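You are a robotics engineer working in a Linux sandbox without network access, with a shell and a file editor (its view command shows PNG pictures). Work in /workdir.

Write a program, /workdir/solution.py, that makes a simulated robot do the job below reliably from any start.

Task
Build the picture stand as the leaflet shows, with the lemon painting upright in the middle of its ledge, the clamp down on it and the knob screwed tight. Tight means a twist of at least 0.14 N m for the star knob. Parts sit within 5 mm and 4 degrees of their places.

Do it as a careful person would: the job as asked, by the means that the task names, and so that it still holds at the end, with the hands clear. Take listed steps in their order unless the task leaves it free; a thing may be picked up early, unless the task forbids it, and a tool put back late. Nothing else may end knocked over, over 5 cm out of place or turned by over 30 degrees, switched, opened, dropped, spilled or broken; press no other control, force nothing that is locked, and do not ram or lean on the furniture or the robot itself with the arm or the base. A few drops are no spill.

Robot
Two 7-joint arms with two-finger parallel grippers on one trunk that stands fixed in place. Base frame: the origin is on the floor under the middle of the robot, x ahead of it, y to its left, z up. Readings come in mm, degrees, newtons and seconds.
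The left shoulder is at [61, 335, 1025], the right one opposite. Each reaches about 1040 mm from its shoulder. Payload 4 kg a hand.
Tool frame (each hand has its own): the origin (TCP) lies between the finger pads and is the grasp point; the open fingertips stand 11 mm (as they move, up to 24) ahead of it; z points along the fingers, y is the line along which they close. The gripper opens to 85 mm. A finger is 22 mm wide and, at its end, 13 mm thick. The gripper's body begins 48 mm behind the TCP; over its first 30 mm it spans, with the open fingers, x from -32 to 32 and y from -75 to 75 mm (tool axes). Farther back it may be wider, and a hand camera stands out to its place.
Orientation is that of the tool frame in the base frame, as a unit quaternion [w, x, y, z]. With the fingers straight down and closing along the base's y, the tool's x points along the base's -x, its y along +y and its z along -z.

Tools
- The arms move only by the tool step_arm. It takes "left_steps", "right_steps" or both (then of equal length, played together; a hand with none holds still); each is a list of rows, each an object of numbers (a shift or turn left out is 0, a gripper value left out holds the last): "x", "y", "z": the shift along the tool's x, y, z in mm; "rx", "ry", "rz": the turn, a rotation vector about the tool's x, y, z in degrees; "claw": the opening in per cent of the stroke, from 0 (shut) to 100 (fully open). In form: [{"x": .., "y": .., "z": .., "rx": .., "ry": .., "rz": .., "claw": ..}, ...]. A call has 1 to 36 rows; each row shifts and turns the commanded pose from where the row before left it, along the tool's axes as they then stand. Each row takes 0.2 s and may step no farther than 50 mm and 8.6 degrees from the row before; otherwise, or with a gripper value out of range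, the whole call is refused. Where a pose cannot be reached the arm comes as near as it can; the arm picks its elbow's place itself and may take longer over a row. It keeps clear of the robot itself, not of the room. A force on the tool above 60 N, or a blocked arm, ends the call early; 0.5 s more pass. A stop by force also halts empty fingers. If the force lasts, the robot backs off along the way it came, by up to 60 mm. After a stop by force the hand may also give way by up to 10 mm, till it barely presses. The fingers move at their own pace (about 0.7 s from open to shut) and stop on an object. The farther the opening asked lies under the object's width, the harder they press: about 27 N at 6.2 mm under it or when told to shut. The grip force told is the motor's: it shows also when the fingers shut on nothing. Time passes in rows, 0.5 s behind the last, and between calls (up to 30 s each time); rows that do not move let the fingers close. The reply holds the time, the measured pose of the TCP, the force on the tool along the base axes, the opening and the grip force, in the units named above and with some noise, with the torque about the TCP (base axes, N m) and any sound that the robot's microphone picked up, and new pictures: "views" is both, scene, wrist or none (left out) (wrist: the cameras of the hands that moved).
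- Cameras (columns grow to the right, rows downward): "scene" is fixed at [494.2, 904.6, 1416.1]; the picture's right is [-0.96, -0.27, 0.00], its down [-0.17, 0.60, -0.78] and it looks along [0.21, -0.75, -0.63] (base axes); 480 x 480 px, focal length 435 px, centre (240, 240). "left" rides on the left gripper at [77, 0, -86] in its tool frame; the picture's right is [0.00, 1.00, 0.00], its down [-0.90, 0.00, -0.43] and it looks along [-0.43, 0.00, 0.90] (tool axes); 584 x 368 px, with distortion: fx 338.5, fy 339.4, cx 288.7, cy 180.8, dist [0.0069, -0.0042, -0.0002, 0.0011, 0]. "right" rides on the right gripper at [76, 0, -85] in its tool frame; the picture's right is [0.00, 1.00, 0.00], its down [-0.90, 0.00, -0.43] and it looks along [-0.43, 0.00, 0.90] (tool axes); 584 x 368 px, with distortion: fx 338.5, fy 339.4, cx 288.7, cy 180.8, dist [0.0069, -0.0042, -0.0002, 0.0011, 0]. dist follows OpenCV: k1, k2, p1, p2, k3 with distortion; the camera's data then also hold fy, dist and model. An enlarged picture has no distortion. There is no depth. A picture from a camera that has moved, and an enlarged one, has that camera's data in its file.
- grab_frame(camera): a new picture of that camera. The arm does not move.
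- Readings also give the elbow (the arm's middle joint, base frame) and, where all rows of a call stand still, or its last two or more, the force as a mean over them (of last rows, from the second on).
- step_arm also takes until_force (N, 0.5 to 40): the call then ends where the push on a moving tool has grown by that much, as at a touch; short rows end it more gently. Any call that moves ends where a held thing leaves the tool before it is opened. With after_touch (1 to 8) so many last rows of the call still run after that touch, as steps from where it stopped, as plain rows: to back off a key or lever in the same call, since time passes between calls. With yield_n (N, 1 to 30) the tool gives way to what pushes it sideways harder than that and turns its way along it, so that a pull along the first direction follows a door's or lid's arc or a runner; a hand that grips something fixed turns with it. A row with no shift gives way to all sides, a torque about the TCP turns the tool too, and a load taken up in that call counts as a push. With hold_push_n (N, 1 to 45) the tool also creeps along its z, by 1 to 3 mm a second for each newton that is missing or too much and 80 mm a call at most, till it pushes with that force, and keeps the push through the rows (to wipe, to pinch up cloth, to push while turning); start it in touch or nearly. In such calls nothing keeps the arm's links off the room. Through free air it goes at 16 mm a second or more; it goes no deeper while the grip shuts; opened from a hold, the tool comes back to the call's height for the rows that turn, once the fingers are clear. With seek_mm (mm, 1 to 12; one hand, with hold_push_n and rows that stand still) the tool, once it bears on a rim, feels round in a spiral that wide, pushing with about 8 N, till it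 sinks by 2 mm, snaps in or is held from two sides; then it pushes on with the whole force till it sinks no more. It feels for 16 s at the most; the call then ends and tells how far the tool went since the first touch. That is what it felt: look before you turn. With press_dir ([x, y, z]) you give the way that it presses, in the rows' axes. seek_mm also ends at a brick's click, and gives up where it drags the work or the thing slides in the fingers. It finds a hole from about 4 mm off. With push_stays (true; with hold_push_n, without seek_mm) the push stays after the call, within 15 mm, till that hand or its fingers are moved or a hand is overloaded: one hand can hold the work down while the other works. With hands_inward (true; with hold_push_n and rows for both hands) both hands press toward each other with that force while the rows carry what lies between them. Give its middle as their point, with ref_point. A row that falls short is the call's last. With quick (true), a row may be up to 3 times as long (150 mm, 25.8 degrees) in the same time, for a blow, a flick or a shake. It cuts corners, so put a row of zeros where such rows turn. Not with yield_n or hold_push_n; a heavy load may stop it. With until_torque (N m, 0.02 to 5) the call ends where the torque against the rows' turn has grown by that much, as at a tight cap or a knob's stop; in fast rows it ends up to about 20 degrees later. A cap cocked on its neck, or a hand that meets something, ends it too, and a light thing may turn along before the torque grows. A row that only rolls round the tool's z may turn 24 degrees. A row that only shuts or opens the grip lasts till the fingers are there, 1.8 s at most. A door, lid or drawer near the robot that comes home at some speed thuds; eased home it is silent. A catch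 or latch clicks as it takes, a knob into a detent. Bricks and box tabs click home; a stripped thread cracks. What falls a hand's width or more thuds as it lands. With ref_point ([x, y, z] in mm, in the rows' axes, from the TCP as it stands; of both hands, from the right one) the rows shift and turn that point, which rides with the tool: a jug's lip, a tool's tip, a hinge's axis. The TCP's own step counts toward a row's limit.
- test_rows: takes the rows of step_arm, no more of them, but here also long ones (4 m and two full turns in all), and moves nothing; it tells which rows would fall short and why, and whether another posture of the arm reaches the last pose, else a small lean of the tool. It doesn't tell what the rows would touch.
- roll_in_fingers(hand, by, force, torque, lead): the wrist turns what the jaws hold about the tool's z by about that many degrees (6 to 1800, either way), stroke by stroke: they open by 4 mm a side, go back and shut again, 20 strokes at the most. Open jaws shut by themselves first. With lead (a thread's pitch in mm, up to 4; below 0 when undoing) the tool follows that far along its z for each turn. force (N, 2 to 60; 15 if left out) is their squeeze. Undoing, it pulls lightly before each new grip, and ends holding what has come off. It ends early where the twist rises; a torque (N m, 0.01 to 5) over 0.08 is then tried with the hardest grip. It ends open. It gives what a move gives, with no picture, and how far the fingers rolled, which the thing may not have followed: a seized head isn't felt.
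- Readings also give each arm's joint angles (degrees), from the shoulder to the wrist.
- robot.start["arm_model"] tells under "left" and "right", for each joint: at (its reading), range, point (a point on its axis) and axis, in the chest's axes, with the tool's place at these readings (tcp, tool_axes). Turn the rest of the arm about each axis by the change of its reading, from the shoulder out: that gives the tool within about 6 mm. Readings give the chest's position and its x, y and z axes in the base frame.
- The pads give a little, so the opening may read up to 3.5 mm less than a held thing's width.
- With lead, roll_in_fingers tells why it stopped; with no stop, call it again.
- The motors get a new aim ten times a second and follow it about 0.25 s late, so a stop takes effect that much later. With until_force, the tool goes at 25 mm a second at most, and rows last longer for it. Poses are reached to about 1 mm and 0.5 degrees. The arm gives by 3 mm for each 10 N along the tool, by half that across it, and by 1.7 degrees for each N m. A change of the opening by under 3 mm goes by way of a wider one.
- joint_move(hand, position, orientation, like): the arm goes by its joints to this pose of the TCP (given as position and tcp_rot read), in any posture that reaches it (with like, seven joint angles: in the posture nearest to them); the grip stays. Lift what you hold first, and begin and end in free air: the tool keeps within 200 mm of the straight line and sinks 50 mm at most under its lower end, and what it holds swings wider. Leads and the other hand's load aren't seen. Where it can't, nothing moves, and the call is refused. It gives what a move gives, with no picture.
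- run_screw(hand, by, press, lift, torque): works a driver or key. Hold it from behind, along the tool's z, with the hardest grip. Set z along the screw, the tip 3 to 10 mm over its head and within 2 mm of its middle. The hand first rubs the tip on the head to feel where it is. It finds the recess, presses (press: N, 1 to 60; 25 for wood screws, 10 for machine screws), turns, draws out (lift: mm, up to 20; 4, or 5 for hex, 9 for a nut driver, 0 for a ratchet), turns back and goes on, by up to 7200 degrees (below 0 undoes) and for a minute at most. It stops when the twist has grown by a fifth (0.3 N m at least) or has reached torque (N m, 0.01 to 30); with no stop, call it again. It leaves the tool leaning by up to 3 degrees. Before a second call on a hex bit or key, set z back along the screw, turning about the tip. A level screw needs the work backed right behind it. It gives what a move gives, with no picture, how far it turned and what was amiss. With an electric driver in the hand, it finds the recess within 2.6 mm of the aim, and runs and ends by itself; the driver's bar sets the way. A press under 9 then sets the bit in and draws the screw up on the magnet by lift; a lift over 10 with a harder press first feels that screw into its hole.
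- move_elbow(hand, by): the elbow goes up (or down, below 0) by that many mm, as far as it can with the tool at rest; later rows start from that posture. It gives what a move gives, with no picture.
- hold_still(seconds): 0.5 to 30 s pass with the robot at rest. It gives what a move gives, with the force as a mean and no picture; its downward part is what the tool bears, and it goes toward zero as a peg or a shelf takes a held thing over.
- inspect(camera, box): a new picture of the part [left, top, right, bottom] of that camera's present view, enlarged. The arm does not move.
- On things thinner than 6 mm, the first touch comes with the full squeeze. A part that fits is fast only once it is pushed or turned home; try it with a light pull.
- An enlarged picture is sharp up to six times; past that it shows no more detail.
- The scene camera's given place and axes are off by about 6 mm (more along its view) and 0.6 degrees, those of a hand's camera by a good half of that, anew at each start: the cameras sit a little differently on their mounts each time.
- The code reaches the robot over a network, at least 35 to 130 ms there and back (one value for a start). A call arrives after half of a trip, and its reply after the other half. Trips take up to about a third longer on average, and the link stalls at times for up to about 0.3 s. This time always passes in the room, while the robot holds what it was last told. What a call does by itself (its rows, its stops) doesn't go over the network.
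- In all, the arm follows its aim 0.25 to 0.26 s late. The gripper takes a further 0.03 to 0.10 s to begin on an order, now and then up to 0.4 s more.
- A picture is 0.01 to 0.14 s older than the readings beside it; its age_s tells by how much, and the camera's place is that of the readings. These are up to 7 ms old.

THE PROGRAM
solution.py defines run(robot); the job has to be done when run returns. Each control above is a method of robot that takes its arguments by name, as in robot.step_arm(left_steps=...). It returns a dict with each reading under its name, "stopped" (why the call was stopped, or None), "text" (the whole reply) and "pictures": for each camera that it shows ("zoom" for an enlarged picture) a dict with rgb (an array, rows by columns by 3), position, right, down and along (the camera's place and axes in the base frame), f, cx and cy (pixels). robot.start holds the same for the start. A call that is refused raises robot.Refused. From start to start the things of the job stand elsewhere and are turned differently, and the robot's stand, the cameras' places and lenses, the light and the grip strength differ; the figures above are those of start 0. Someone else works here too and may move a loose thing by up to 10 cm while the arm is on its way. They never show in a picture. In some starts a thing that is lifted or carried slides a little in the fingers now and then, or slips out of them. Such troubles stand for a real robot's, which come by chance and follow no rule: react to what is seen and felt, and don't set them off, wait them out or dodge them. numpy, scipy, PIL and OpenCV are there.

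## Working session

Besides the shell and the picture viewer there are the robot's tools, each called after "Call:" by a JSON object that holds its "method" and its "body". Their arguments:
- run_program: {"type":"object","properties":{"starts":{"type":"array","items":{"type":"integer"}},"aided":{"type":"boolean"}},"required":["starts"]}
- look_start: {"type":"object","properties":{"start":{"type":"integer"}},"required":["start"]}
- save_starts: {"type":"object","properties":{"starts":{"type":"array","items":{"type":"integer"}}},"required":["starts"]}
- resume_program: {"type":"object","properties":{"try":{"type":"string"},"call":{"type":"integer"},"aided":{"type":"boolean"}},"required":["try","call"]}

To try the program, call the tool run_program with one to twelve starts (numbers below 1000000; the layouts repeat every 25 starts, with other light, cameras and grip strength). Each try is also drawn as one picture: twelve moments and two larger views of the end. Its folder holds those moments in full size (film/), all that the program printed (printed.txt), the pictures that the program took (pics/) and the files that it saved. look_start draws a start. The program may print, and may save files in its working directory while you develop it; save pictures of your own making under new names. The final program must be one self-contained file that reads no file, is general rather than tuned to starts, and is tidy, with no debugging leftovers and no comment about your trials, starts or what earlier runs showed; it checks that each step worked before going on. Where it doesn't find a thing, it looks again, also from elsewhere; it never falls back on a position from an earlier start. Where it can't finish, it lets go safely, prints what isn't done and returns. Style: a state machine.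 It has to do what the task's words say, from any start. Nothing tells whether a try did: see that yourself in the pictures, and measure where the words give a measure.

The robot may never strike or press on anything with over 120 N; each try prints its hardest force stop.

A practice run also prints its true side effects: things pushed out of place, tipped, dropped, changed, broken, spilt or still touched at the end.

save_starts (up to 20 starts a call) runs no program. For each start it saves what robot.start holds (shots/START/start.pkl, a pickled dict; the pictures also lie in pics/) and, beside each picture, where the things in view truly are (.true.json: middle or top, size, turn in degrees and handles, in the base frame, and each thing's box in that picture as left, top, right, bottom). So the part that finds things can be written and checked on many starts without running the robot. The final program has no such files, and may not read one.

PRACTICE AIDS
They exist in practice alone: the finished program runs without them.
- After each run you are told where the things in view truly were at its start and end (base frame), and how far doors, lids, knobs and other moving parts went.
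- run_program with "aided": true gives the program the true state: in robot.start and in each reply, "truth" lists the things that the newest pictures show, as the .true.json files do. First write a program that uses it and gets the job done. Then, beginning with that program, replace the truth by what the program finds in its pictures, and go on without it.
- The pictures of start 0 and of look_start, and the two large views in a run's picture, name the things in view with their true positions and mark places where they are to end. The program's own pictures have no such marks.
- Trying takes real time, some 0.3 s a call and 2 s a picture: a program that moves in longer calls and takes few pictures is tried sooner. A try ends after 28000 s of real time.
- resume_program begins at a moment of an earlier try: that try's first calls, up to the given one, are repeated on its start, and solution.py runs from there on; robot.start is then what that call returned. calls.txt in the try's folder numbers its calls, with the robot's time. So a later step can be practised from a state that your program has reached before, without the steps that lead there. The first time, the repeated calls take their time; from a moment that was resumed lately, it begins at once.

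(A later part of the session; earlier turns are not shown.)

View /tmp/m.png

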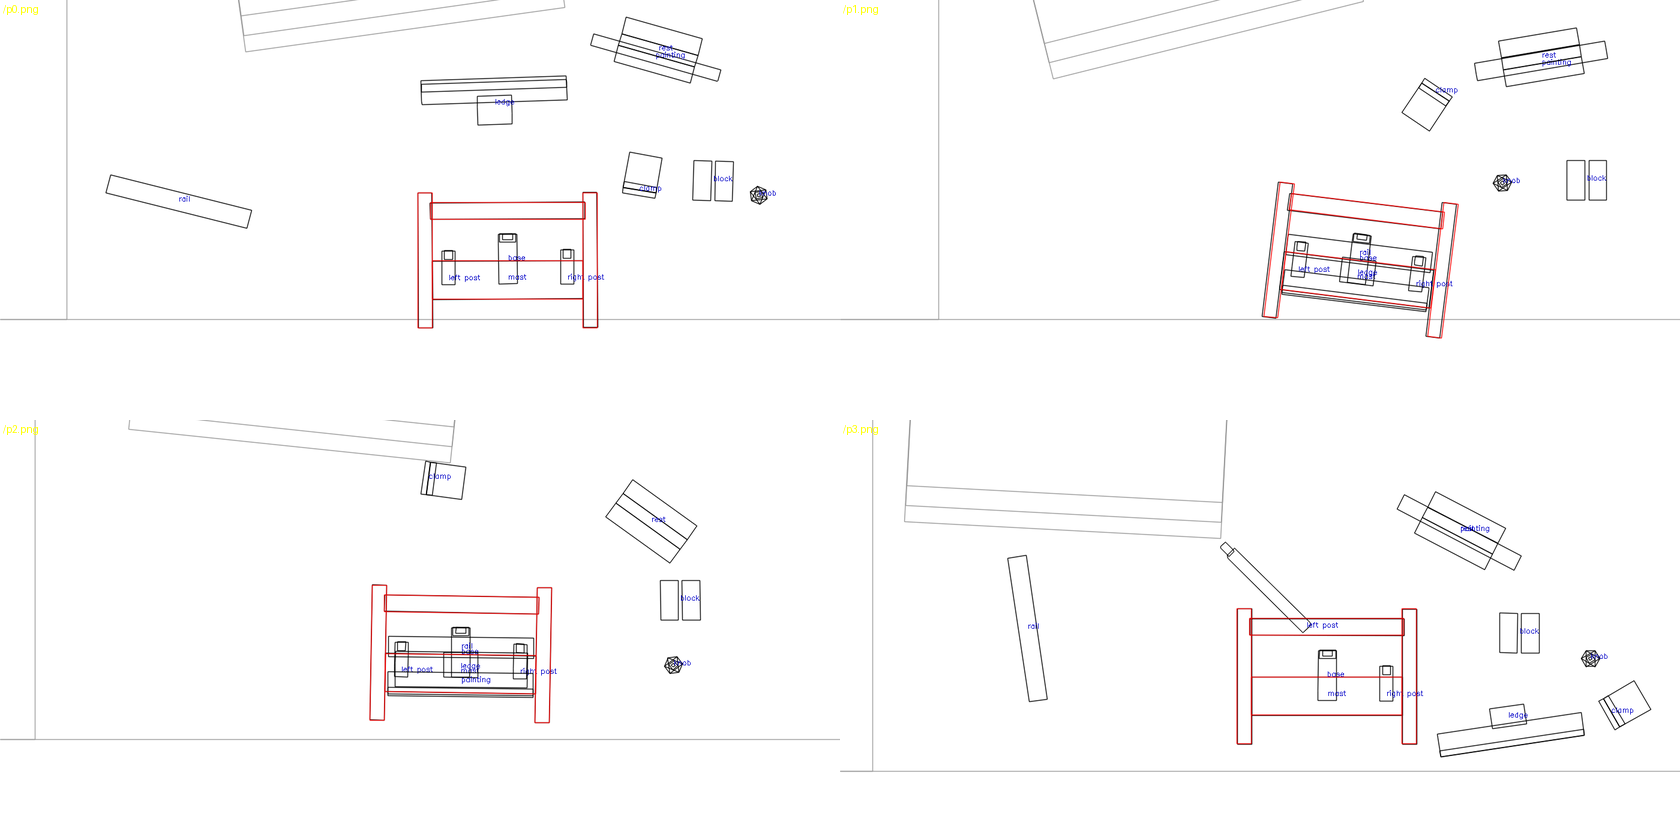

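```bash
cd /workdir; wc -l dev/*.py; cat build.sh final.sh; cat /tmp/st.py; cat /tmp/w1.py; cat /tmp/sum.sh
```

```text
    91 dev/a_geom.py
    97 dev/b_kin.py
   135 dev/c_boxes.py
   201 dev/d_plan.py
   173 dev/e_arm.py
   150 dev/f_pic.py
    97 dev/g_shape.py
   268 dev/h_parts.py
   150 dev/i_fit.py
   347 dev/j_find.py
   193 dev/k_cell.py
   517 dev/l_grasp.py
    41 dev/lib0.py
   212 dev/m_eyes.py
   463 dev/n_hands.py
   213 dev/o_main.py
    81 dev/off.py
    69 dev/t_collect.py
    51 dev/t_exp1.py
    17 dev/t_exp2.py
    16 dev/t_exp3.py
    25 dev/t_exp4.py
    18 dev/t_exp5.py
    15 dev/t_survey.py
    86 dev/y_dev.py
     5 dev/z_run.py
  3731 total
#!/bin/bash
# usage: build.sh letters [extra files]
cd /workdir/dev; L=$1; shift
cat $(for ((i=0;i<${#L};i++)); do ls ${L:$i:1}_*.py; done) "$@" > ../solution.py
python3 -c "import ast;ast.parse(open('/workdir/solution.py').read())"; wc -l ../solution.py
#!/bin/bash
cd /workdir; ./build.sh abcdefghijklmno z_run.py >/dev/null; grep -v '# DEV$' solution.py > /tmp/f.py; cp /tmp/f.py solution.py
python3 -c "import ast;ast.parse(open('/workdir/solution.py').read())"; python3 -m pyflakes solution.py 2>&1 | head; wc -l solution.py; grep -n "dev_\|DEV\|open(" solution.py; awk 'length>120' solution.py | cut -c1-60
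# load a pickled state offline
exec(open('/workdir/dev/off.py').read()); exec(load_code(*'abcdefghijklmnop')); exec(open('/workdir/dev/y_dev.py').read())
import pickle
class U(pickle.Unpickler):
    def find_class(s,m,n):
        if n in globals() and not m.startswith(('numpy','scipy','builtins','functools')): return globals()[n]
        return super().find_class(m,n)
def state(path):
    (b,name),n=U(open(path,'rb')).load(); fresh=make_parts()
    for k,q in b.parts.items():
        for a in ('grips','shape','rests','twins','lookalikes','seat','entry'): setattr(q,a,getattr(fresh[k],a)); vars(q).setdefault('shunned',[])
    vars(b).setdefault('moves',Counter()); vars(b.cell).setdefault('touched',None)
    return b
from collections import Counter
def desc(grip,gs): return dict(Counter(tuple(int(v) for v in np.round(grip.poses[g][:3,2]*10))+(int(np.sign(np.round(grip.poses[g][2,0],2))),) for g in gs))
def why(b,name):
    c=b.cell; pl=b.planner; p=b.parts[name]
    for arm in c.arms:
        sp=Space(arm.kin,c.obstacles(p),TRUNK)
        for grip in p.grips:
            al=np.arange(len(grip.cost))
            take=Choices(sp,grip.poses,grip.width,takings(p,p.pose),al,grip.width+14); put=Choices(sp,grip.poses,grip.width,[(partial(putting,w),0) for w,_ in pl.ways_in(p)],al,grip.width+14)
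            both=np.intersect1d(take.grasp,put.grasp)
            print(arm.name,grip.width,len(al),'\n take',desc(grip,set(take.grasp)),'\n put',desc(grip,set(put.grasp)),'\n both',desc(grip,both))
            if len(both): print(' tracks put',desc(grip,put.tracks(both)),'take',desc(grip,take.tracks(both)))
exec(open('/tmp/st.py').read())
def why(b,name,pose=None):
    c=b.cell; pl=b.planner; p=b.parts[name]; pose=p.pose if pose is None else pose
    for arm in c.arms:
        sp=Space(arm.kin,c.obstacles(p),TRUNK)
        for grip in p.grips:
            al=np.arange(len(grip.cost))
            take=Choices(sp,grip.poses,grip.width,[(partial(taking,pose),0.0)],al,grip.width+14); put=Choices(sp,grip.poses,grip.width,[(partial(putting,w),0) for w,_ in pl.ways_in(p)],al,grip.width+14)
            both=np.intersect1d(take.grasp,put.grasp)
            print(arm.name,grip.width,len(al),'\n take',desc(grip,set(take.grasp)),'\n put',desc(grip,set(put.grasp)),'\n both',desc(grip,both))
            pt=put.tracks(np.unique(put.grasp)); print(' all put tracks',desc(grip,pt), min([v[0] for v in pt.values()],default=None))
            if len(both): print(' tracks put',desc(grip,put.tracks(both)),'take',desc(grip,take.tracks(both)))
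#!/bin/bash
# condensed story of tries
for d in "$@"; do echo "== $d"; python3 - "$d" <<'P'
import sys,re
out=[]
for l in open(sys.argv[1]+'/printed.txt'):
    l=l.rstrip()
    m=re.match(r'\[(\d+)\] t=(\d+) cpu=\d+ (\w+)(.*)',l)
    if m:
        if m[3] in('take','draw_near'): out.append(f"\n[{m[1]}]{m[3]} "+' '.join(m[4].split(' cost')[0].split())+(' fit' if 'fits' in l else ' lay'))
        elif m[3] in('put_back','take_again','push_back','finish','give_up','tighten'): out.append(f'[{m[1]}]{m[3]}')
        last=m[2]
    elif l.startswith('    at '): w=re.match(r'    at [a-z ]+ (\S+) (\w+)',l); out.append(w[1]+('!' if w[2]=='True' else ''))
    elif l.startswith('    felt'): out.append('~'+l.split()[2])
    elif l.startswith('    seated'): out.append('seated'+l[l.index('['):])
    elif re.match(r'    (touch|pull|height)',l): out.append(' '.join(l.split()[:3])[:22])
    elif re.match(r'Trouble|Not |No |Cannot|The stand|Traceback',l) or 'heard' in l or 'found' in l and 'REFUSED' not in l: out.append('<'+l.strip()[:95]+'>')
    elif 'STOP' in l and 'left the tool' not in l and 'torque' not in l: out.append('<'+l.strip()[:110]+'>')
print(' '.join(out),'t',last)
P
done
```

```bash
cd /workdir; cat dev/l_grasp.py | head -420
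```

```text
# ----------------------------------------------------------- grasp planning

HOVER = 70.0
LIFT = 70.0
SLACK = 14.0
KNOB_ROOM = 45.0
SITES = ((630.0, -90.0), (612.0, -90.0), (625.0, -83.0), (645.0, -87.0), (618.0, -97.0))


def raised(T, height):
    T = T.copy()
    T[..., 2, 3] += height
    return T


def stations(*poses, spacing=35.0):
    """Poses along straight lines through the given ones."""
    out = [poses[0]]
    for a, b in zip(poses, poses[1:]):
        n = int(np.ceil(difference(a, b)[0] / spacing + 1e-6))
        out += [between(a, b, (k + 1) / n) for k in range(n)]
    return out


def taking(pose, grasps, out=LIFT / 2 * EZ):
    """Tool paths that come along the fingers to a part and, in their last two steps, shift it out and lift it."""
    tool, free = pose @ grasps, shift(*out) @ pose @ grasps
    return np.stack([tool @ shift(z=-HOVER), tool @ shift(z=-HOVER / 2), tool, free, raised(free, LIFT / 2)], 1)


def way_free(part, pose, things):
    """The shortest shift that frees a part from the things that it is tucked under, so that it can be lifted."""
    def room(out):
        way = stations(pose, moved(pose, out), moved(pose, out + LIFT * EZ), spacing=8.0)
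        return min(gap(part.shape.boxes.at(np.array(way[1:])), things).min(), 0.0)

    sideways = [rot(EZ, a) @ (1.0, 0.0, up) for up in (1.0, 0.1) for a in range(0, 360, 45)]
    directions = [EZ] + [unit(d + 0.05 * EZ) for d in [*pose[:3, :3].T, *-pose[:3, :3].T, *sideways] if d[2] > -0.02]
    shifts = [length * d for length in (LIFT / 2, 70.0, 110.0) for d in directions]
    if not part.upset or in_its_rest(part, pose) or room(shifts[0]) > -1.5:
        return shifts[0]
    return max(shifts, key=lambda out: room(out) - 0.02 * np.linalg.norm(out))


def tipped(painting, angle):
    """The painting's pose when its rest is tipped over one edge of its foot."""
    foot = shift(0.0, -35.0 * np.sign(angle), 0.0) @ inv(IN_REST)
    return painting @ foot @ turn(EX, angle) @ inv(foot)


def dragged(painting, angle, goal, last):
    """The painting's poses as it slides in its tipped rest to the goal and is raised to the last angle."""
    return [tipped(between(painting, goal, t), angle + share * (last - angle))
            for t, share in ((0.0, 0.0), (0.35, 0.0), (0.7, 0.0), (1.0, 0.0), (1.0, 0.5), (1.0, 1.0))]


def tipping(painting, angle, grasps):
    """Tool poses that reach slantwise over the painting's top and tip it nearly in line with the fingers."""
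    side = np.sign(angle)
    top = shift(0.0, 8.6 * side, 160.0)

    def astride(share):
        slant = top @ turn(EX, (1.0 - share) * (angle + 8.0 * side)) @ inv(top)
        return (tipped(painting, share * angle) @ slant
                @ shift(0.0, -14.0 * side * (1.0 - share), -8.0 * (1.0 - share ** 3)) @ grasps)

    return [astride(0.0) @ shift(z=-back) for back in (55.0, 30.0)] + [astride(s) for s in (0.0, 0.4, 0.75)]


def drawing(painting, angle, goal, last, grasps):
    """Tool paths that tip the painting, slide it to the goal and let it stand up again."""
    return np.stack(tipping(painting, angle, grasps) + [T @ grasps for T in dragged(painting, angle, goal, last)]
                    + tipping(goal, last, grasps)[::-1], 1)


def pushing(pose, goal, pushers):
    """Tool paths that come down behind a part, push it to the goal and draw back."""
    before = moved(pose, 8.0 * unit((pose - goal)[:3, 3])) @ pushers
    way = [between(pose, goal, t) for t in (0.0, 0.35, 0.7, 1.0)]
    coming = np.stack([before @ shift(z=-back) for back in (HOVER, HOVER / 2, 0.0)], 1)
    return np.concatenate([coming, putting(way, pushers)], 1)


def hooks(part, away, opening):
    """Tool poses, in the part's frame, whose fingertips reach slantwise over its far edge and touch it."""
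    boxes, hand, across, poses = part.boxes(), hand_boxes(opening), np.cross(away, EZ), []
    is_tip = np.isin(np.arange(len(hand.half)), (0, 3))
    tops = np.unique(boxes.corners()[:, 2].reshape(-1, 8).max(1).round())
    for slant, top, side in itertools.product((-30.0, -10.0, 15.0, 30.0, 45.0, 55.0), tops, (1.0, -1.0)):
        T = tool_frame((apply(part.pose, part.shape.middle) + 200.0 * away) * (1, 1, 0),
                       rot(across, slant) @ -EZ, side * across)
        poses.append(raised(T, max(top - 12.0, TABLE_HEIGHT + 4.5) - hand.some(is_tip).at(T).corners()[:, 2].min()))
    poses = np.array(poses)
    for _ in range(15):
        poses[:, :3, 3] -= gap(hand.at(poses), boxes)[:, None] * away
    good = (gap(hand.some(is_tip).at(poses), boxes) < 0.5) & (gap(hand.some(~is_tip).at(poses), boxes) > 3.0)
    return inv(part.pose) @ poses[good]


def putting(way, grasps):
    """Tool paths that carry a part along its way and, in their last two steps, draw back."""
    tool = way[-1] @ grasps
    return np.stack([T @ grasps for T in way] + [tool @ shift(z=-25.0), tool @ shift(z=-60.0)], 1)


def resuming(pose, way, grasps):
    """Tool paths that come to a part and carry it on along its way."""
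    return np.concatenate([taking(pose, grasps)[:, :3], putting(way, grasps)], 1)


def reach_costs(kin, paths):
    """What the arm's stretch along each tool path costs; infinite beyond its reach."""
    wrist = paths[..., :3, 3] - kin.hand * paths[..., :3, 2]
    stretch = np.linalg.norm(wrist - kin.shoulder, axis=-1) / (kin.upper + kin.fore)
    most, least = stretch.max(-1), stretch.min(-1)
    return np.where((most < 0.988) & (least > 0.38),
                    250.0 * np.maximum(most - 0.92, 0.0) + 150.0 * np.maximum(0.5 - least, 0.0), np.inf)


def working_hand(width, opening):
    return Boxes.join([finger_boxes(opening), finger_boxes(width), PALM.grown(2.0), WRIST.grown(2.0)])


def height_over_table(hand, T):
    extent = np.abs(T[:, 2, :3]) @ hand.half.T + hand.radius
    return (T[:, 2, :3] @ hand.centre.T - extent).min(1) + T[:, 2, 3] - TABLE_HEIGHT


class Choices:
    """The free tool paths for some grasps of one grip, in any of several manners."""

    def __init__(self, space, poses, width, manners, grasps, opening):
        self.space = space
        self.paths = np.concatenate([make(poses[grasps]) for make, _ in manners])
        self.grasp = np.tile(grasps, len(manners))
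        self.manner = np.repeat(np.arange(len(manners)), len(grasps))
        self.cost = np.array([cost for _, cost in manners])[self.manner] + reach_costs(space.kin, self.paths)
        self.keep(np.isfinite(self.cost))
        hand, room = working_hand(width, opening), np.full(len(self.cost), 8.0)
        for k in np.roll(np.arange(self.paths.shape[1]), 3):
            above = height_over_table(hand, self.paths[:, k]) > 1.8
            self.keep(above)
            room = np.minimum(room[above], gap(hand.at(self.paths[:, k]), space.above_table, 8.0))
            self.keep(room > 2.0)
            room = room[room > 2.0]
        self.cost += 4.0 * (8.0 - room)

    def keep(self, which):
        self.paths, self.grasp, self.manner, self.cost = (
            v[which] for v in (self.paths, self.grasp, self.manner, self.cost))

    def least_costs(self, count):
        least = np.full(count, np.inf)
        np.minimum.at(least, self.grasp, self.cost)
        return least

    def tracks(self, grasps, onward=None):
        """For each grasp that the arm can follow: (cost, row, joint track), close to the onward tracks."""
        rows = [np.flatnonzero(self.grasp == g) for g in grasps]
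        rows = np.array([r for group in rows for r in group[np.argsort(self.cost[group])[:3]]], int)
        near = np.array([onward[g][2][0] for g in self.grasp[rows]]) if onward else None
        best = {}
        for i, cost, track in self.space.tracks(self.paths[rows], near):
            grasp, cost = self.grasp[rows[i]], cost + self.cost[rows[i]]
            if cost < best.get(grasp, (np.inf,))[0]:
                best[grasp] = cost, rows[i], track
        return best


@dataclass
class Plan:
    """How an arm takes a part and where it puts it; the purpose is to lay, fit, draw, rake or push it."""

    cost: float
    arm: Arm
    part: Part
    width: float
    opening: float
    grasp: np.ndarray
    take_path: np.ndarray
    take_track: np.ndarray
    way: list
    put_track: np.ndarray
    purpose: str = "lay"

    @property
    def fits(self):
        return self.purpose == "fit"


def plan_move(arm, space, part, pose, ways, slack=SLACK, bias=None, limit=np.inf):
    """The cheapest plan to take the part at the pose and carry it along one of the ways, each with a cost."""
    best, take_at = None, partial(taking, pose, out=way_free(part, pose, space.above_table))
    for grip in part.grips:
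        costs = grip.cost + part.aversion(grip.poses) + (bias(grip) if bias else 0.0)
        opening = min(85.0, grip.width + slack)
        take = Choices(space, grip.poses, grip.width, [(take_at, 0.0)], np.flatnonzero(costs < limit), opening)
        lower = costs + take.least_costs(len(costs))
        put = Choices(space, grip.poses, grip.width, [(partial(putting, way), cost) for way, cost in ways],
                      np.flatnonzero(lower < limit), min(85.0, grip.width + SLACK))
        lower += put.least_costs(len(costs))
        order = np.argsort(lower)[:400]
        for batch in np.split(order, np.arange(16, len(order), 16)):
            batch = batch[lower[batch] + 6.0 < limit]
            if not len(batch):
                break
            puts = put.tracks(batch)
            for g, (cost, row, track) in take.tracks(puts, puts).items():
                cost += costs[g] + puts[g][0]
                if cost < limit:
                    limit = cost
                    best = Plan(cost, arm, part, grip.width, opening, grip.poses[g], take.paths[row], track,
                                ways[put.manner[puts[g][1]]][0], puts[g][2])
    return best


def way_in(part, beam, twin):
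    """The poses through which a part goes from free air to its seat."""
    seat = beam @ part.seat
    if part.name == "painting":
        return stations(seat @ shift(0, -30, 40), seat @ shift(0, -4, 30), seat)
    return [T @ twin for T in stations(seat @ shift(z=part.entry + 32.0), seat)]


def way_down(pose):
    return stations(raised(pose, LIFT - 1.0), pose)


def along_the_stud(grip):
    """Bars all grasps of the knob but those that it can be turned in."""
    return np.where((grip.poses[:, 2, 2] < -0.99) & (grip.width == 27.0), 0.0, np.inf)


class Planner:
    """Chooses the stand's site and the moves that bring each part to it."""

    def __init__(self, cell):
        self.cell, self.parts, self.room = cell, cell.parts, cell.room

    def move(self, part, pose, ways, bias=None):
        """The best plan of either arm, or None."""
        obstacles, best, rest = self.cell.obstacles(part), None, self.parts["rest"]
        if in_its_rest(part, pose):
            obstacles = Boxes.join([self.cell.obstacles(part, rest), rest.shape.boxes.at(rest_under(pose))])
        arms = sorted(self.cell.arms, key=lambda arm: np.linalg.norm(arm.kin.shoulder - pose[:3, 3]))
        for slack in (SLACK, SLACK / 2):
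            for arm in arms:
                best = plan_move(arm, Space(arm.kin, obstacles, TRUNK), part, pose, ways, slack, bias,
                                 best.cost if best else 220.0) or best
            if best:
                break
        return best

    def stroke(self, purpose, part, poses, costs, width, opening, manners, goal):
        """The best plan of either arm for one unbroken tool path, or None."""
        best, costs = None, costs + part.aversion(poses)
        for arm in self.cell.arms:
            choices = Choices(Space(arm.kin, self.cell.obstacles(part), TRUNK), poses, width, manners,
                              np.flatnonzero(np.isfinite(costs)), opening)
            choices.keep(gap(hand_boxes(opening).at(choices.paths[:, 2]), part.boxes()) > 2.0)
            lower = costs + choices.least_costs(len(costs))
            order = np.argsort(lower)[:min(96, np.isfinite(lower).sum())]
            for batch in np.split(order, np.arange(16, len(order), 16)):
                if not len(batch) or (best and lower[batch[0]] > best.cost):
                    break
                for g, (cost, row, track) in choices.tracks(batch).items():
                    if best is None or cost + costs[g] < best.cost:
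                        best = Plan(cost + costs[g], arm, part, width, opening, poses[g], choices.paths[row],
                                    track, [goal], track, purpose)
        return best

    def lifting(self, part, pose):
        return self.move(part, pose, [(way_down(pose), 0.0)])

    def can_take(self, part):
        return self.lifting(part, part.pose) is not None

    def ways_in(self, part):
        beam = self.parts["base"].pose @ BEAM
        return [(way_in(part, beam, twin), 0.0) for twin in part.twins]

    def ways_down(self, plan, site):
        """Ways to lay the held part down: as planned while there is room, else with the same side up elsewhere."""
        part, place = plan.part, plan.way[-1]
        in_block = part.name == "knob" and place[2, 2] > 0.99
        if not in_block and gap(part.shape.boxes.at(place[None]), self.standing())[0] > 5.0:
            return [(plan.way, 0.0)]
        rests = [rest @ twin for rest in part.rests for twin in part.twins if place[2, :3] @ (rest @ twin)[2, :3] > 0.9]
        return [(way_down(pose), cost) for pose, cost in self.spots(part, site, rests[:1])]

    def fitting(self, part, pose):
        """A plan that takes the part at the pose straight to its seat, or None."""
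        plan = self.move(part, pose, self.ways_in(part), along_the_stud if part.name == "knob" else None)
        if plan:
            plan.purpose = "fit"
        return plan

    def fitting_on(self, part):
        """A plan that takes hold of a part that is stuck on the stand and carries it on to its seat, or None."""
        seat = self.parts["base"].pose @ BEAM @ part.seat
        manners = [(partial(resuming, part.pose, stations(part.pose @ shift(z=10.0), seat)), 0.0)]
        plans = [self.stroke("fit", part, grip.poses, grip.cost, grip.width, grip.width + SLACK, manners, seat)
                 for grip in part.grips]
        return min(filter(None, plans), key=lambda plan: plan.cost, default=None)

    def onward(self, plan, ways):
        """Plans the rest of a move anew for the part as it now sits in the fingers; tells whether it could."""
        arm, grasp = plan.arm, inv(plan.part.hold)
        space, found = Space(arm.kin, self.cell.obstacles(), TRUNK), []
        for way, cost in ways:
            put = Choices(space, grasp[None], plan.width, [(partial(putting, way), cost)], [0], plan.width + SLACK)
            found += [(total, way, track) for total, _, track in put.tracks([0], {0: (0, 0, [arm.joints])}).values()]
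        if found:
            plan.grasp, (_, plan.way, plan.put_track) = grasp, min(found, key=lambda f: f[0])
        return bool(found)

    @contextmanager
    def imagining(self, site, part):
        """The table as it will be when the part's turn comes, with the stand at the site."""
        poses = {name: other.pose for name, other in self.parts.items()}
        self.parts["base"].pose = site
        for name in ORDER[:ORDER.index(part.name)]:
            if not self.parts[name].fitted:
                self.parts[name].pose = site @ BEAM @ self.parts[name].seat
        try:
            yield
        finally:
            for name, pose in poses.items():
                self.parts[name].pose = pose

    def room_at(self, part, poses, things):
        """The room around the part at each pose; none where it would reach over the table's edge."""
        boxes = part.shape.boxes.at(poses)
        nearest = (boxes.centre[..., 0] - (np.abs(boxes.axes[..., 0, :]) * boxes.half).sum(-1)).min(1)
        return np.minimum(gap(boxes, things, 130.0), 3.0 * (nearest - self.room.front))

    def standing(self, *without):
        """The obstacles over the table's top."""
        obstacles = self.cell.obstacles(*without)
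        return obstacles.some(obstacles.centre[:, 2] > TABLE_HEIGHT)

    def can_drag(self, painting, angle, goal):
        rest = self.parts["rest"]
        both = Boxes.join([painting.shape.boxes, rest.shape.boxes.at(inv(IN_REST))])
        both = both.at(np.array(dragged(stood_up(painting.pose), angle, goal, 0.0)))
        return gap(both, self.standing(painting, rest)).min() > 6.0

    def nearer_places(self, painting):
        """Places to slide the painting to in its rest; those that leave the rest in order come first."""
        home, found = stood_up(painting.pose) @ inv(self.cell.drawn), []
        for x, y, yaw in itertools.product((0, -20, -34, -42, -70, -100), (0, 24, -24), range(-52, 53, 13)):
            pose = moved(home @ turn(EZ, yaw), (x, y, 0.0))
            if not close_to(pose, painting.pose, 8.0, 6.0) and self.can_drag(painting, 0.0, pose):
                cost = 0.4 * np.hypot(x, y) + 0.2 * abs(y) + 0.8 * abs(yaw)
                found.append((pose, cost + 150.0 * (not close_to(pose, home, 42.5, 26.5))))
        return sorted(found, key=lambda spot: spot[1])

    def drawing_near(self, painting, site):
        """A plan that slides the painting in its rest to where it can be lifted out upright and fitted."""
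        grip, start, side = painting.grips[0], stood_up(painting.pose), np.sign(painting.pose[0, 1])
        costs = np.where((grip.poses[:, 2, 3] > 140.0) & (grip.poses[:, 2, 2] < -0.45), grip.cost, np.inf)
        spots = self.good_spots(painting, site, self.nearer_places(painting))
        while some := sorted(itertools.islice(spots, 5), key=lambda spot: spot[1]):
            for goal, _ in some:
                manners = [(partial(drawing, start, side * angle, goal, side * last), angle + 0.6 * last)
                           for angle in (0, 10, 18, 25, 31, 37) if self.can_drag(painting, side * angle, goal)
                           for last in {0, angle // 2, angle}]
                plan = self.stroke("draw", painting, grip.poses, costs, grip.width, grip.width + 40.0, manners, goal)
                if plan:
                    return plan
        return None

    def pushing_back(self, rest):
        """A plan that pushes the empty rest toward its place with shut fingers, off its middle to turn it."""
        side, back = np.sign(rest.pose[0, 1]), inv(self.cell.drawn)
        yaw = 0.7 * heading(back)
        advance = max(0.7 * side * back[1, 3], 70.0 * abs(np.radians(yaw)))
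        touch = np.array([np.clip(5.0 * side * yaw, -48.0, 48.0), -35.0 * side, 0.0])
        ends, pushers = [(x, y, fingertip(0.0)) for x in (-11, 11) for y in (-13, 13)], []
        for pitch, slant, roll in itertools.product((50, 65, 80), (0, 25, -25, 50, -50), (0, 90, 180, 270)):
            T = turn(EZ, 90.0 * side + slant) @ turn(EY, 90.0 + pitch) @ turn(EZ, roll)
            tips = apply(T, ends)
            foremost = tips[np.argmax(side * tips[:, 1])]
            pushers.append(moved(T, touch - (*foremost[:2], tips[:, 2].min() - 4.0)))
        goal = rest.pose @ shift(y=side * advance) @ turn(EZ, yaw)
        return self.stroke("push", rest, np.array(pushers), np.zeros(len(pushers)), 0.0, 0.0,
                           [(partial(pushing, rest.pose, goal), 0.0)], goal)

    def raking(self, part):
        """A plan that slides the part with the fingertips, which also turns it square to them, or None."""
        middle, things, best = shift(*apply(part.pose, part.shape.middle)), self.standing(part), None
        x, y, _ = min(part.pose[:3, :3].T, key=lambda axis: abs(axis[2]))
        own = np.degrees(np.arctan2(y, x))
        for azimuth in np.r_[own + np.arange(0.0, 360.0, 90.0), np.arange(-60.0, 61.0, 20.0)]:
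            away, skew = rot(EZ, azimuth) @ EX, (azimuth - own + 45.0) % 90.0 - 45.0
            if best and best.cost < 100.0 + 3.0 * abs(skew):
                continue
            square = middle @ turn(EZ, skew) @ inv(middle) @ part.pose
            opening = np.clip(np.ptp(part.shape.boxes.at(square).corners() @ np.cross(away, EZ)) - 40.0, 0.0, 70.0)
            pushers = hooks(part, away, opening)
            for distance in (50.0, 90.0, 130.0) if len(pushers) else ():
                way = [moved(T, -t * distance * away) for t in (0.25, 0.5, 0.75, 1.0) for T in (part.pose, square)]
                room = self.room_at(part, np.array(way), things).min()
                plan = room > 8.0 and self.stroke(
                    "rake", part, pushers, 2.0 * ((part.pose @ pushers)[:, 2, 3] - TABLE_HEIGHT), opening, opening,
                    [(partial(pushing, part.pose, way[-2]), 3.0 * abs(skew) + max(0.0, 30.0 - room))], way[-1])
                if plan:
                    lift = self.lifting(part, way[-1])
                    plan.cost += 2.0 * lift.cost if lift else 500.0 - distance * away[0]
                    best = plan if best is None or plan.cost < best.cost else best
        return best

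    def spots(self, part, site, rests):
        """Free places to lay the part down, as (pose, cost), the handiest first."""
        if in_its_rest(part, part.pose):
            return self.nearer_places(part)
        things = Boxes.join([self.standing(part), self.parts["base"].shape.boxes.at(site).grown(20.0)])
        xy = np.mgrid[self.room.front + 40.0:800.0:30.0, self.room.wall + 120.0:640.0:35.0].reshape(2, -1).T
        block, found = self.parts["block"].pose, []
        for rest, yaw in itertools.product(rests, np.arange(0.0, 180.0 if part.name == "rail" else 360.0, 30.0)):
```

```bash
cd /workdir; sed -n 420,520p dev/l_grasp.py; cat dev/o_main.py
```

```text
        for rest, yaw in itertools.product(rests, np.arange(0.0, 180.0 if part.name == "rail" else 360.0, 30.0)):
            if part.name == "knob" and rest[2, 2] > 0.99 and block is not None:
                found.append((block @ IN_BLOCK @ turn(EZ, yaw), 0.0))
                continue
            poses = np.tile(frame((0, 0, self.room.table), rot(EZ, yaw)) @ rest, (len(xy), 1, 1))
            poses[:, :2, 3] += xy
            room = self.room_at(part, poses, things)
            for y, extra in ((site[1, 3] + 300.0, 0.0), (site[1, 3] - 300.0, 0.0), (0.0, 25.0)):
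                cost = extra + np.hypot(0.2 * (xy[:, 0] - 610.0), 0.08 * (xy[:, 1] - y))
                cost += np.interp(room, (0.0, 60.0, 130.0), (50.0, 14.0, 0.0))
                cost[(room < 24.0) | (np.abs(xy[:, 1] - y) > (130.0 if extra else 300.0))] = np.inf
                if np.isfinite(cost.min()):
                    found.append((poses[cost.argmin()], cost.min()))
        return sorted(found, key=lambda spot: spot[1])

    def good_spots(self, part, site, spots):
        """Those of the spots from which the part can be fitted, with the cost of that added."""
        for pose, cost in spots:
            with self.imagining(site, part):
                plan = self.fitting(part, pose)
            if plan:
                yield pose, cost + plan.cost

    def laying(self, part, pose, spots):
        """A plan that takes the part at the pose to one of the spots, or None."""
        return self.move(part, pose, [(way_down(T), 0.5 * cost) for T, cost in spots]) if spots else None

    def clearing(self, part, site):
        """A plan that takes away a loose part which keeps the fingers from this one, or None."""
        for other in (self.parts[name] for name in ORDER if name not in (part.name, "painting", "knob")):
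            if not other.fitted and gap(other.shape.boxes.at(other.pose[None]), part.boxes(), 80.0)[0] < 80.0:
                pose, other.pose = other.pose, None
                helps, other.pose = self.can_take(part), pose
                if helps and self.can_take(other):
                    return self.relay(other, site)
        return None

    def relay(self, part, site):
        """A plan that lays the part down where it can be fitted from, or else one move nearer to that."""
        if in_its_rest(part, part.pose):
            return self.drawing_near(part, site)
        if not self.can_take(part):
            return self.clearing(part, site) or self.raking(part)
        good = list(self.good_spots(part, site, self.spots(part, site, part.rests[:1])))
        plan, legs = self.laying(part, part.pose, good), []
        for pose, cost in [] if plan else self.spots(part, site, part.rests):
            same_side = part.lies_alike(pose, part.pose)
            near = np.linalg.norm(apply(pose, part.shape.middle) - apply(part.pose, part.shape.middle)) < 60.0
            leg = self.laying(part, part.pose, [(pose, cost)])
            if leg and (any(self.good_spots(part, site, [(pose, cost)])) or self.laying(part, pose, good)):
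                return leg
            if leg and not (same_side and near):
                leg.cost += 100.0 * same_side
                legs.append(leg)
        return plan or min(legs, key=lambda leg: leg.cost, default=None) or self.raking(part)

    def setting_base(self, site):
        """A plan that takes the base to the site, or nearer to the robot if it can't."""
        base = self.parts["base"]
        return self.move(base, base.pose, [(way_down(site), 0.0)]) or self.raking(base)

    def sites(self):
        """Places for the stand, facing the robot, as (pose, cost, parts in the way)."""
        base, ys = self.parts["base"], np.arange(self.room.wall + 440.0, 170.0, 4.0)
        loose = [self.parts[name] for name in ORDER if name != "painting"]
        kept = self.cell.things(base, *loose)
        if abs(wrap(heading(base.pose) + 90.0)) < 15.0 and 590.0 < base.pose[0, 3] < 670.0:
            yield base.pose, 0.0, []
        for x, yaw in SITES:
            poses = np.array([frame((max(x, self.room.front + 90.0), y, self.room.table), rot(EZ, yaw)) for y in ys])
            boxes = base.shape.boxes.at(poses)
            rooms = np.array([gap(boxes, part.boxes(), 35.0) for part in loose])
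            cost = 0.1 * np.abs(ys - 30.0) + np.where(rooms < 7.0, 150.0, 0.05 * (35.0 - rooms) ** 2).sum(0)
            cost += 12.0 * (KNOB_ROOM - gap(boxes, self.parts["knob"].boxes(), KNOB_ROOM).clip(0.0))
            best = np.where(gap(boxes, kept) > 20.0, cost, 1e4).argmin()
            yield poses[best], 60.0 + cost[best], [part for part, room in zip(loose, rooms[:, best]) if room < 7.0]

    def choose_site(self):
        """The best site, and the parts that have to be laid elsewhere before the stand is built there."""
        base, best = self.parts["base"], (np.inf, None, None)
        for site, cost, awkward in self.sites():
            if site is not base.pose and not self.move(base, base.pose, [(way_down(site), 0.0)]):
                cost += 500.0
            for part in (self.parts[name] for name in ORDER):
                if cost >= best[0]:
                    break
                with self.imagining(site, part):
                    plan = part not in awkward and self.fitting(part, part.pose)
                    if not (plan or part in awkward or part.name == "painting" or self.can_take(part)):
                        awkward.append(part)
                    spots = [] if plan else self.spots(part, site, part.rests[:1])
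                cost += plan.cost if plan else 120.0 + next(self.good_spots(part, site, spots), (None, 2000.0))[1]
                if part in awkward:
                    cost += 500.0 * (part.name == "knob") + 1000.0 * (not self.can_take(part))
            print("site", site[:2, 3].round(), round(heading(site)), round(cost), [p.name for p in awkward])  # DEV
            if cost < best[0]:
                best = cost, site, awkward
        return best[1:]
# -------------------------------------------------------- the state machine

PATIENCE = 16
MOVES_PER_PART = 9


class Builder:
    """Each state does one step of the job, checks it and returns the next state."""

    def __init__(self, robot):
        self.cell = Cell(robot)
        self.parts = self.cell.parts
        self.eyes, self.planner = Eyes(self.cell), Planner(self.cell)
        self.hands = Hands(self.cell, self.eyes)
        self.site = self.plan = None
        self.awkward, self.troubles = [], []
        self.tight, self.moves = False, Counter()

    def work(self, state):
        while state:
            dev_state(self, state)  # DEV
            try:
                state = state()
            except Exception as trouble:
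                print(f"Trouble: {trouble}")
                dev_trouble(trouble)  # DEV
                self.troubles.append(trouble)
                state = self.recover if len(self.troubles) < PATIENCE else self.give_up

    def next_part(self):
        return next((self.parts[name] for name in ORDER if not self.parts[name].fitted), None)

    def base_is_astray(self):
        """Whether the base, with nothing in it yet, stands away from its site."""
        return not self.parts["mast"].fitted and not close_to(self.parts["base"].pose, self.site, 10.0, 4.0)

    def adopt(self, plan):
        """Takes up a plan, unless there is none or its part has been moved too often."""
        if plan is None or self.moves[plan.part.name] >= MOVES_PER_PART:
            return False
        self.plan = plan
        self.moves[plan.part.name] += 1
        return True

    def survey(self):
        pictures = self.eyes.survey(float(bool(self.troubles)))
        self.eyes.learn_room(pictures)
        self.eyes.find(pictures)
        return self.search

    def search(self):
        """Looks for what is missing: on the stand, round where it was, then all over the table."""
        eyes, room, base, part = self.eyes, self.cell.room, self.parts["base"], self.next_part()
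        room.clutter = max(room.clutter, 60.0 * bool(eyes.missing()))
        if part in eyes.missing() and part.upset and part.name in SETTLING and base.pose is not None:
            if part.last_seen is not None and np.linalg.norm((part.last_seen - base.pose[:3, 3])[:2]) < 130.0:
                eyes.find_on_stand(part, eyes.look_at_stand())
        for part in eyes.missing():
            if part.pose is None and part.last_seen is not None:
                pictures = eyes.look_about(part.last_seen)
                eyes.review(pictures)
                eyes.find(pictures, part.last_seen)
        for variety in (0.5, 1.0, 1.0):
            if eyes.missing():
                pictures = eyes.survey(variety)
                eyes.review(pictures)
                for part in eyes.missing():
                    part.upset = True
                eyes.find(pictures)
        if any(part.name != "block" for part in eyes.missing()):
            print("Cannot find the " + " and the ".join(part.name for part in eyes.missing()))
            return self.give_up
        room.clutter = 0.0
        if self.plan and self.plan.arm.load:
            return self.choose_way
        return self.choose_site if self.site is None else self.choose_move

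    def choose_site(self):
        self.site, self.awkward = self.planner.choose_site()
        return self.choose_move

    def choose_move(self):
        base, planner, part = self.parts["base"], self.planner, self.next_part()
        if part is None:
            if not self.tight:
                return self.tighten
            return self.finish if close_to(self.cell.drawn, np.eye(4), 45.0, 27.5) else self.push_back
        if part.stuck:
            plan = planner.fitting_on(part)
        elif self.awkward:
            plan = planner.relay(self.awkward[-1], self.site)
            if plan is None:
                self.awkward.pop()
                return self.choose_move
        elif self.base_is_astray():
            if gap(base.shape.boxes.at(self.site[None]), planner.standing(base))[0] < 3.0:
                self.site = None
                raise Trouble("the place for the stand is not free")
            plan = planner.setting_base(self.site)
        else:
            plan = planner.fitting(part, part.pose) or planner.relay(part, base.pose)
        if not self.adopt(plan):
            print(f"No way to go on with the {part.name}")
            return self.give_up
        if part.stuck:
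            return self.take_again
        return {"draw": self.draw_near, "rake": self.rake}.get(plan.purpose, self.take)

    def draw_near(self):
        self.hands.draw_near(self.plan)
        return self.choose_move

    def rake(self):
        self.plan.part.shunned.append(self.plan.grasp)
        self.hands.rake(self.plan)
        return self.search

    def take(self):
        self.hands.take(self.plan)
        return self.carry

    def take_again(self):
        self.hands.grasp(self.plan)
        self.hands.watch_over(self.plan)
        return self.insert

    def choose_way(self):
        plan = self.plan
        if plan.fits and self.base_is_astray():
            plan.purpose, plan.way = "lay", way_down(plan.take_path[2] @ inv(plan.grasp))
        ways = self.planner.ways_in(plan.part) if plan.fits else self.planner.ways_down(plan, self.site)
        return self.carry if self.planner.onward(plan, ways) else self.put_back

    def carry(self):
        self.hands.bring(self.plan)
        if not self.plan.fits:
            return self.set_down
        return self.start_thread if self.plan.part.name == "knob" else self.insert

    def set_down(self):
        if over_the_block(self.plan.part, self.plan.way[-1], self.parts["block"]):
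            self.hands.set_in_block(self.plan)
        else:
            self.hands.set_down(self.plan)
        if self.plan.part in self.awkward:
            self.awkward.remove(self.plan.part)
        return self.search

    def put_back(self):
        self.hands.put_back(self.plan)
        return self.search

    def insert(self):
        self.hands.insert(self.plan)
        self.hands.let_go(self.plan)
        self.hands.check_seat(self.plan.part)
        return self.choose_move

    def start_thread(self):
        self.hands.start_thread(self.plan)
        self.hands.leave_in_thread(self.plan)
        return self.tighten

    def tighten(self):
        self.hands.tighten(self.plan)
        self.tight = True
        return self.choose_move

    def push_back(self):
        if not self.adopt(self.planner.pushing_back(self.parts["rest"])):
            print("Not done: the painting's rest is not back at its place")
            return self.finish
        self.hands.push_back(self.plan)
        return self.choose_move

    def recover(self):
        if self.cell.arms[0].table_colour is None:
            return self.survey
        trouble, plan = self.troubles[-1], self.plan
        if plan:
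            plan.part.shunned.append(plan.grasp)
            self.hands.back_out(plan)
        if isinstance(trouble, Moved):
            self.cell.lose(trouble.part)
        if plan and plan.arm.load and isinstance(trouble, BadHold):
            return self.put_back
        return self.search

    def finish(self):
        """Looks the stand over once more and takes the hands clear."""
        bodies = self.eyes.measure(self.eyes.look_at_stand())
        amiss = [part.name for part in (self.parts["painting"], self.parts["clamp"]) if bodies[part].seen > 150.0
                 and not (bodies[part].support > 0.3 and self.eyes.in_place(part, part.pose))]
        for arm in self.cell.arms:
            self.cell.park(arm)
        print("Not seen at its place: " + ", ".join(amiss) if amiss else "The stand is built and the knob is tight")
        return None

    def give_up(self):
        """Lays down what is held, takes the hands clear and tells what is left to do."""
        plan, steps = self.plan, []
        if plan:
            steps = [partial(self.hands.back_out, plan), lambda: plan.arm.load and self.hands.put_back(plan)]
        for step in steps + [partial(self.cell.park, arm) for arm in self.cell.arms]:
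            try:
                step()
            except Exception as trouble:
                print(f"Trouble: {trouble}")
        left = [f"fitting the {name}" for name in ORDER if not self.parts[name].fitted]
        print("Not done: " + ", ".join(left + ["tightening the knob"] * (not self.tight) or ["the last check"]))
        return None
```

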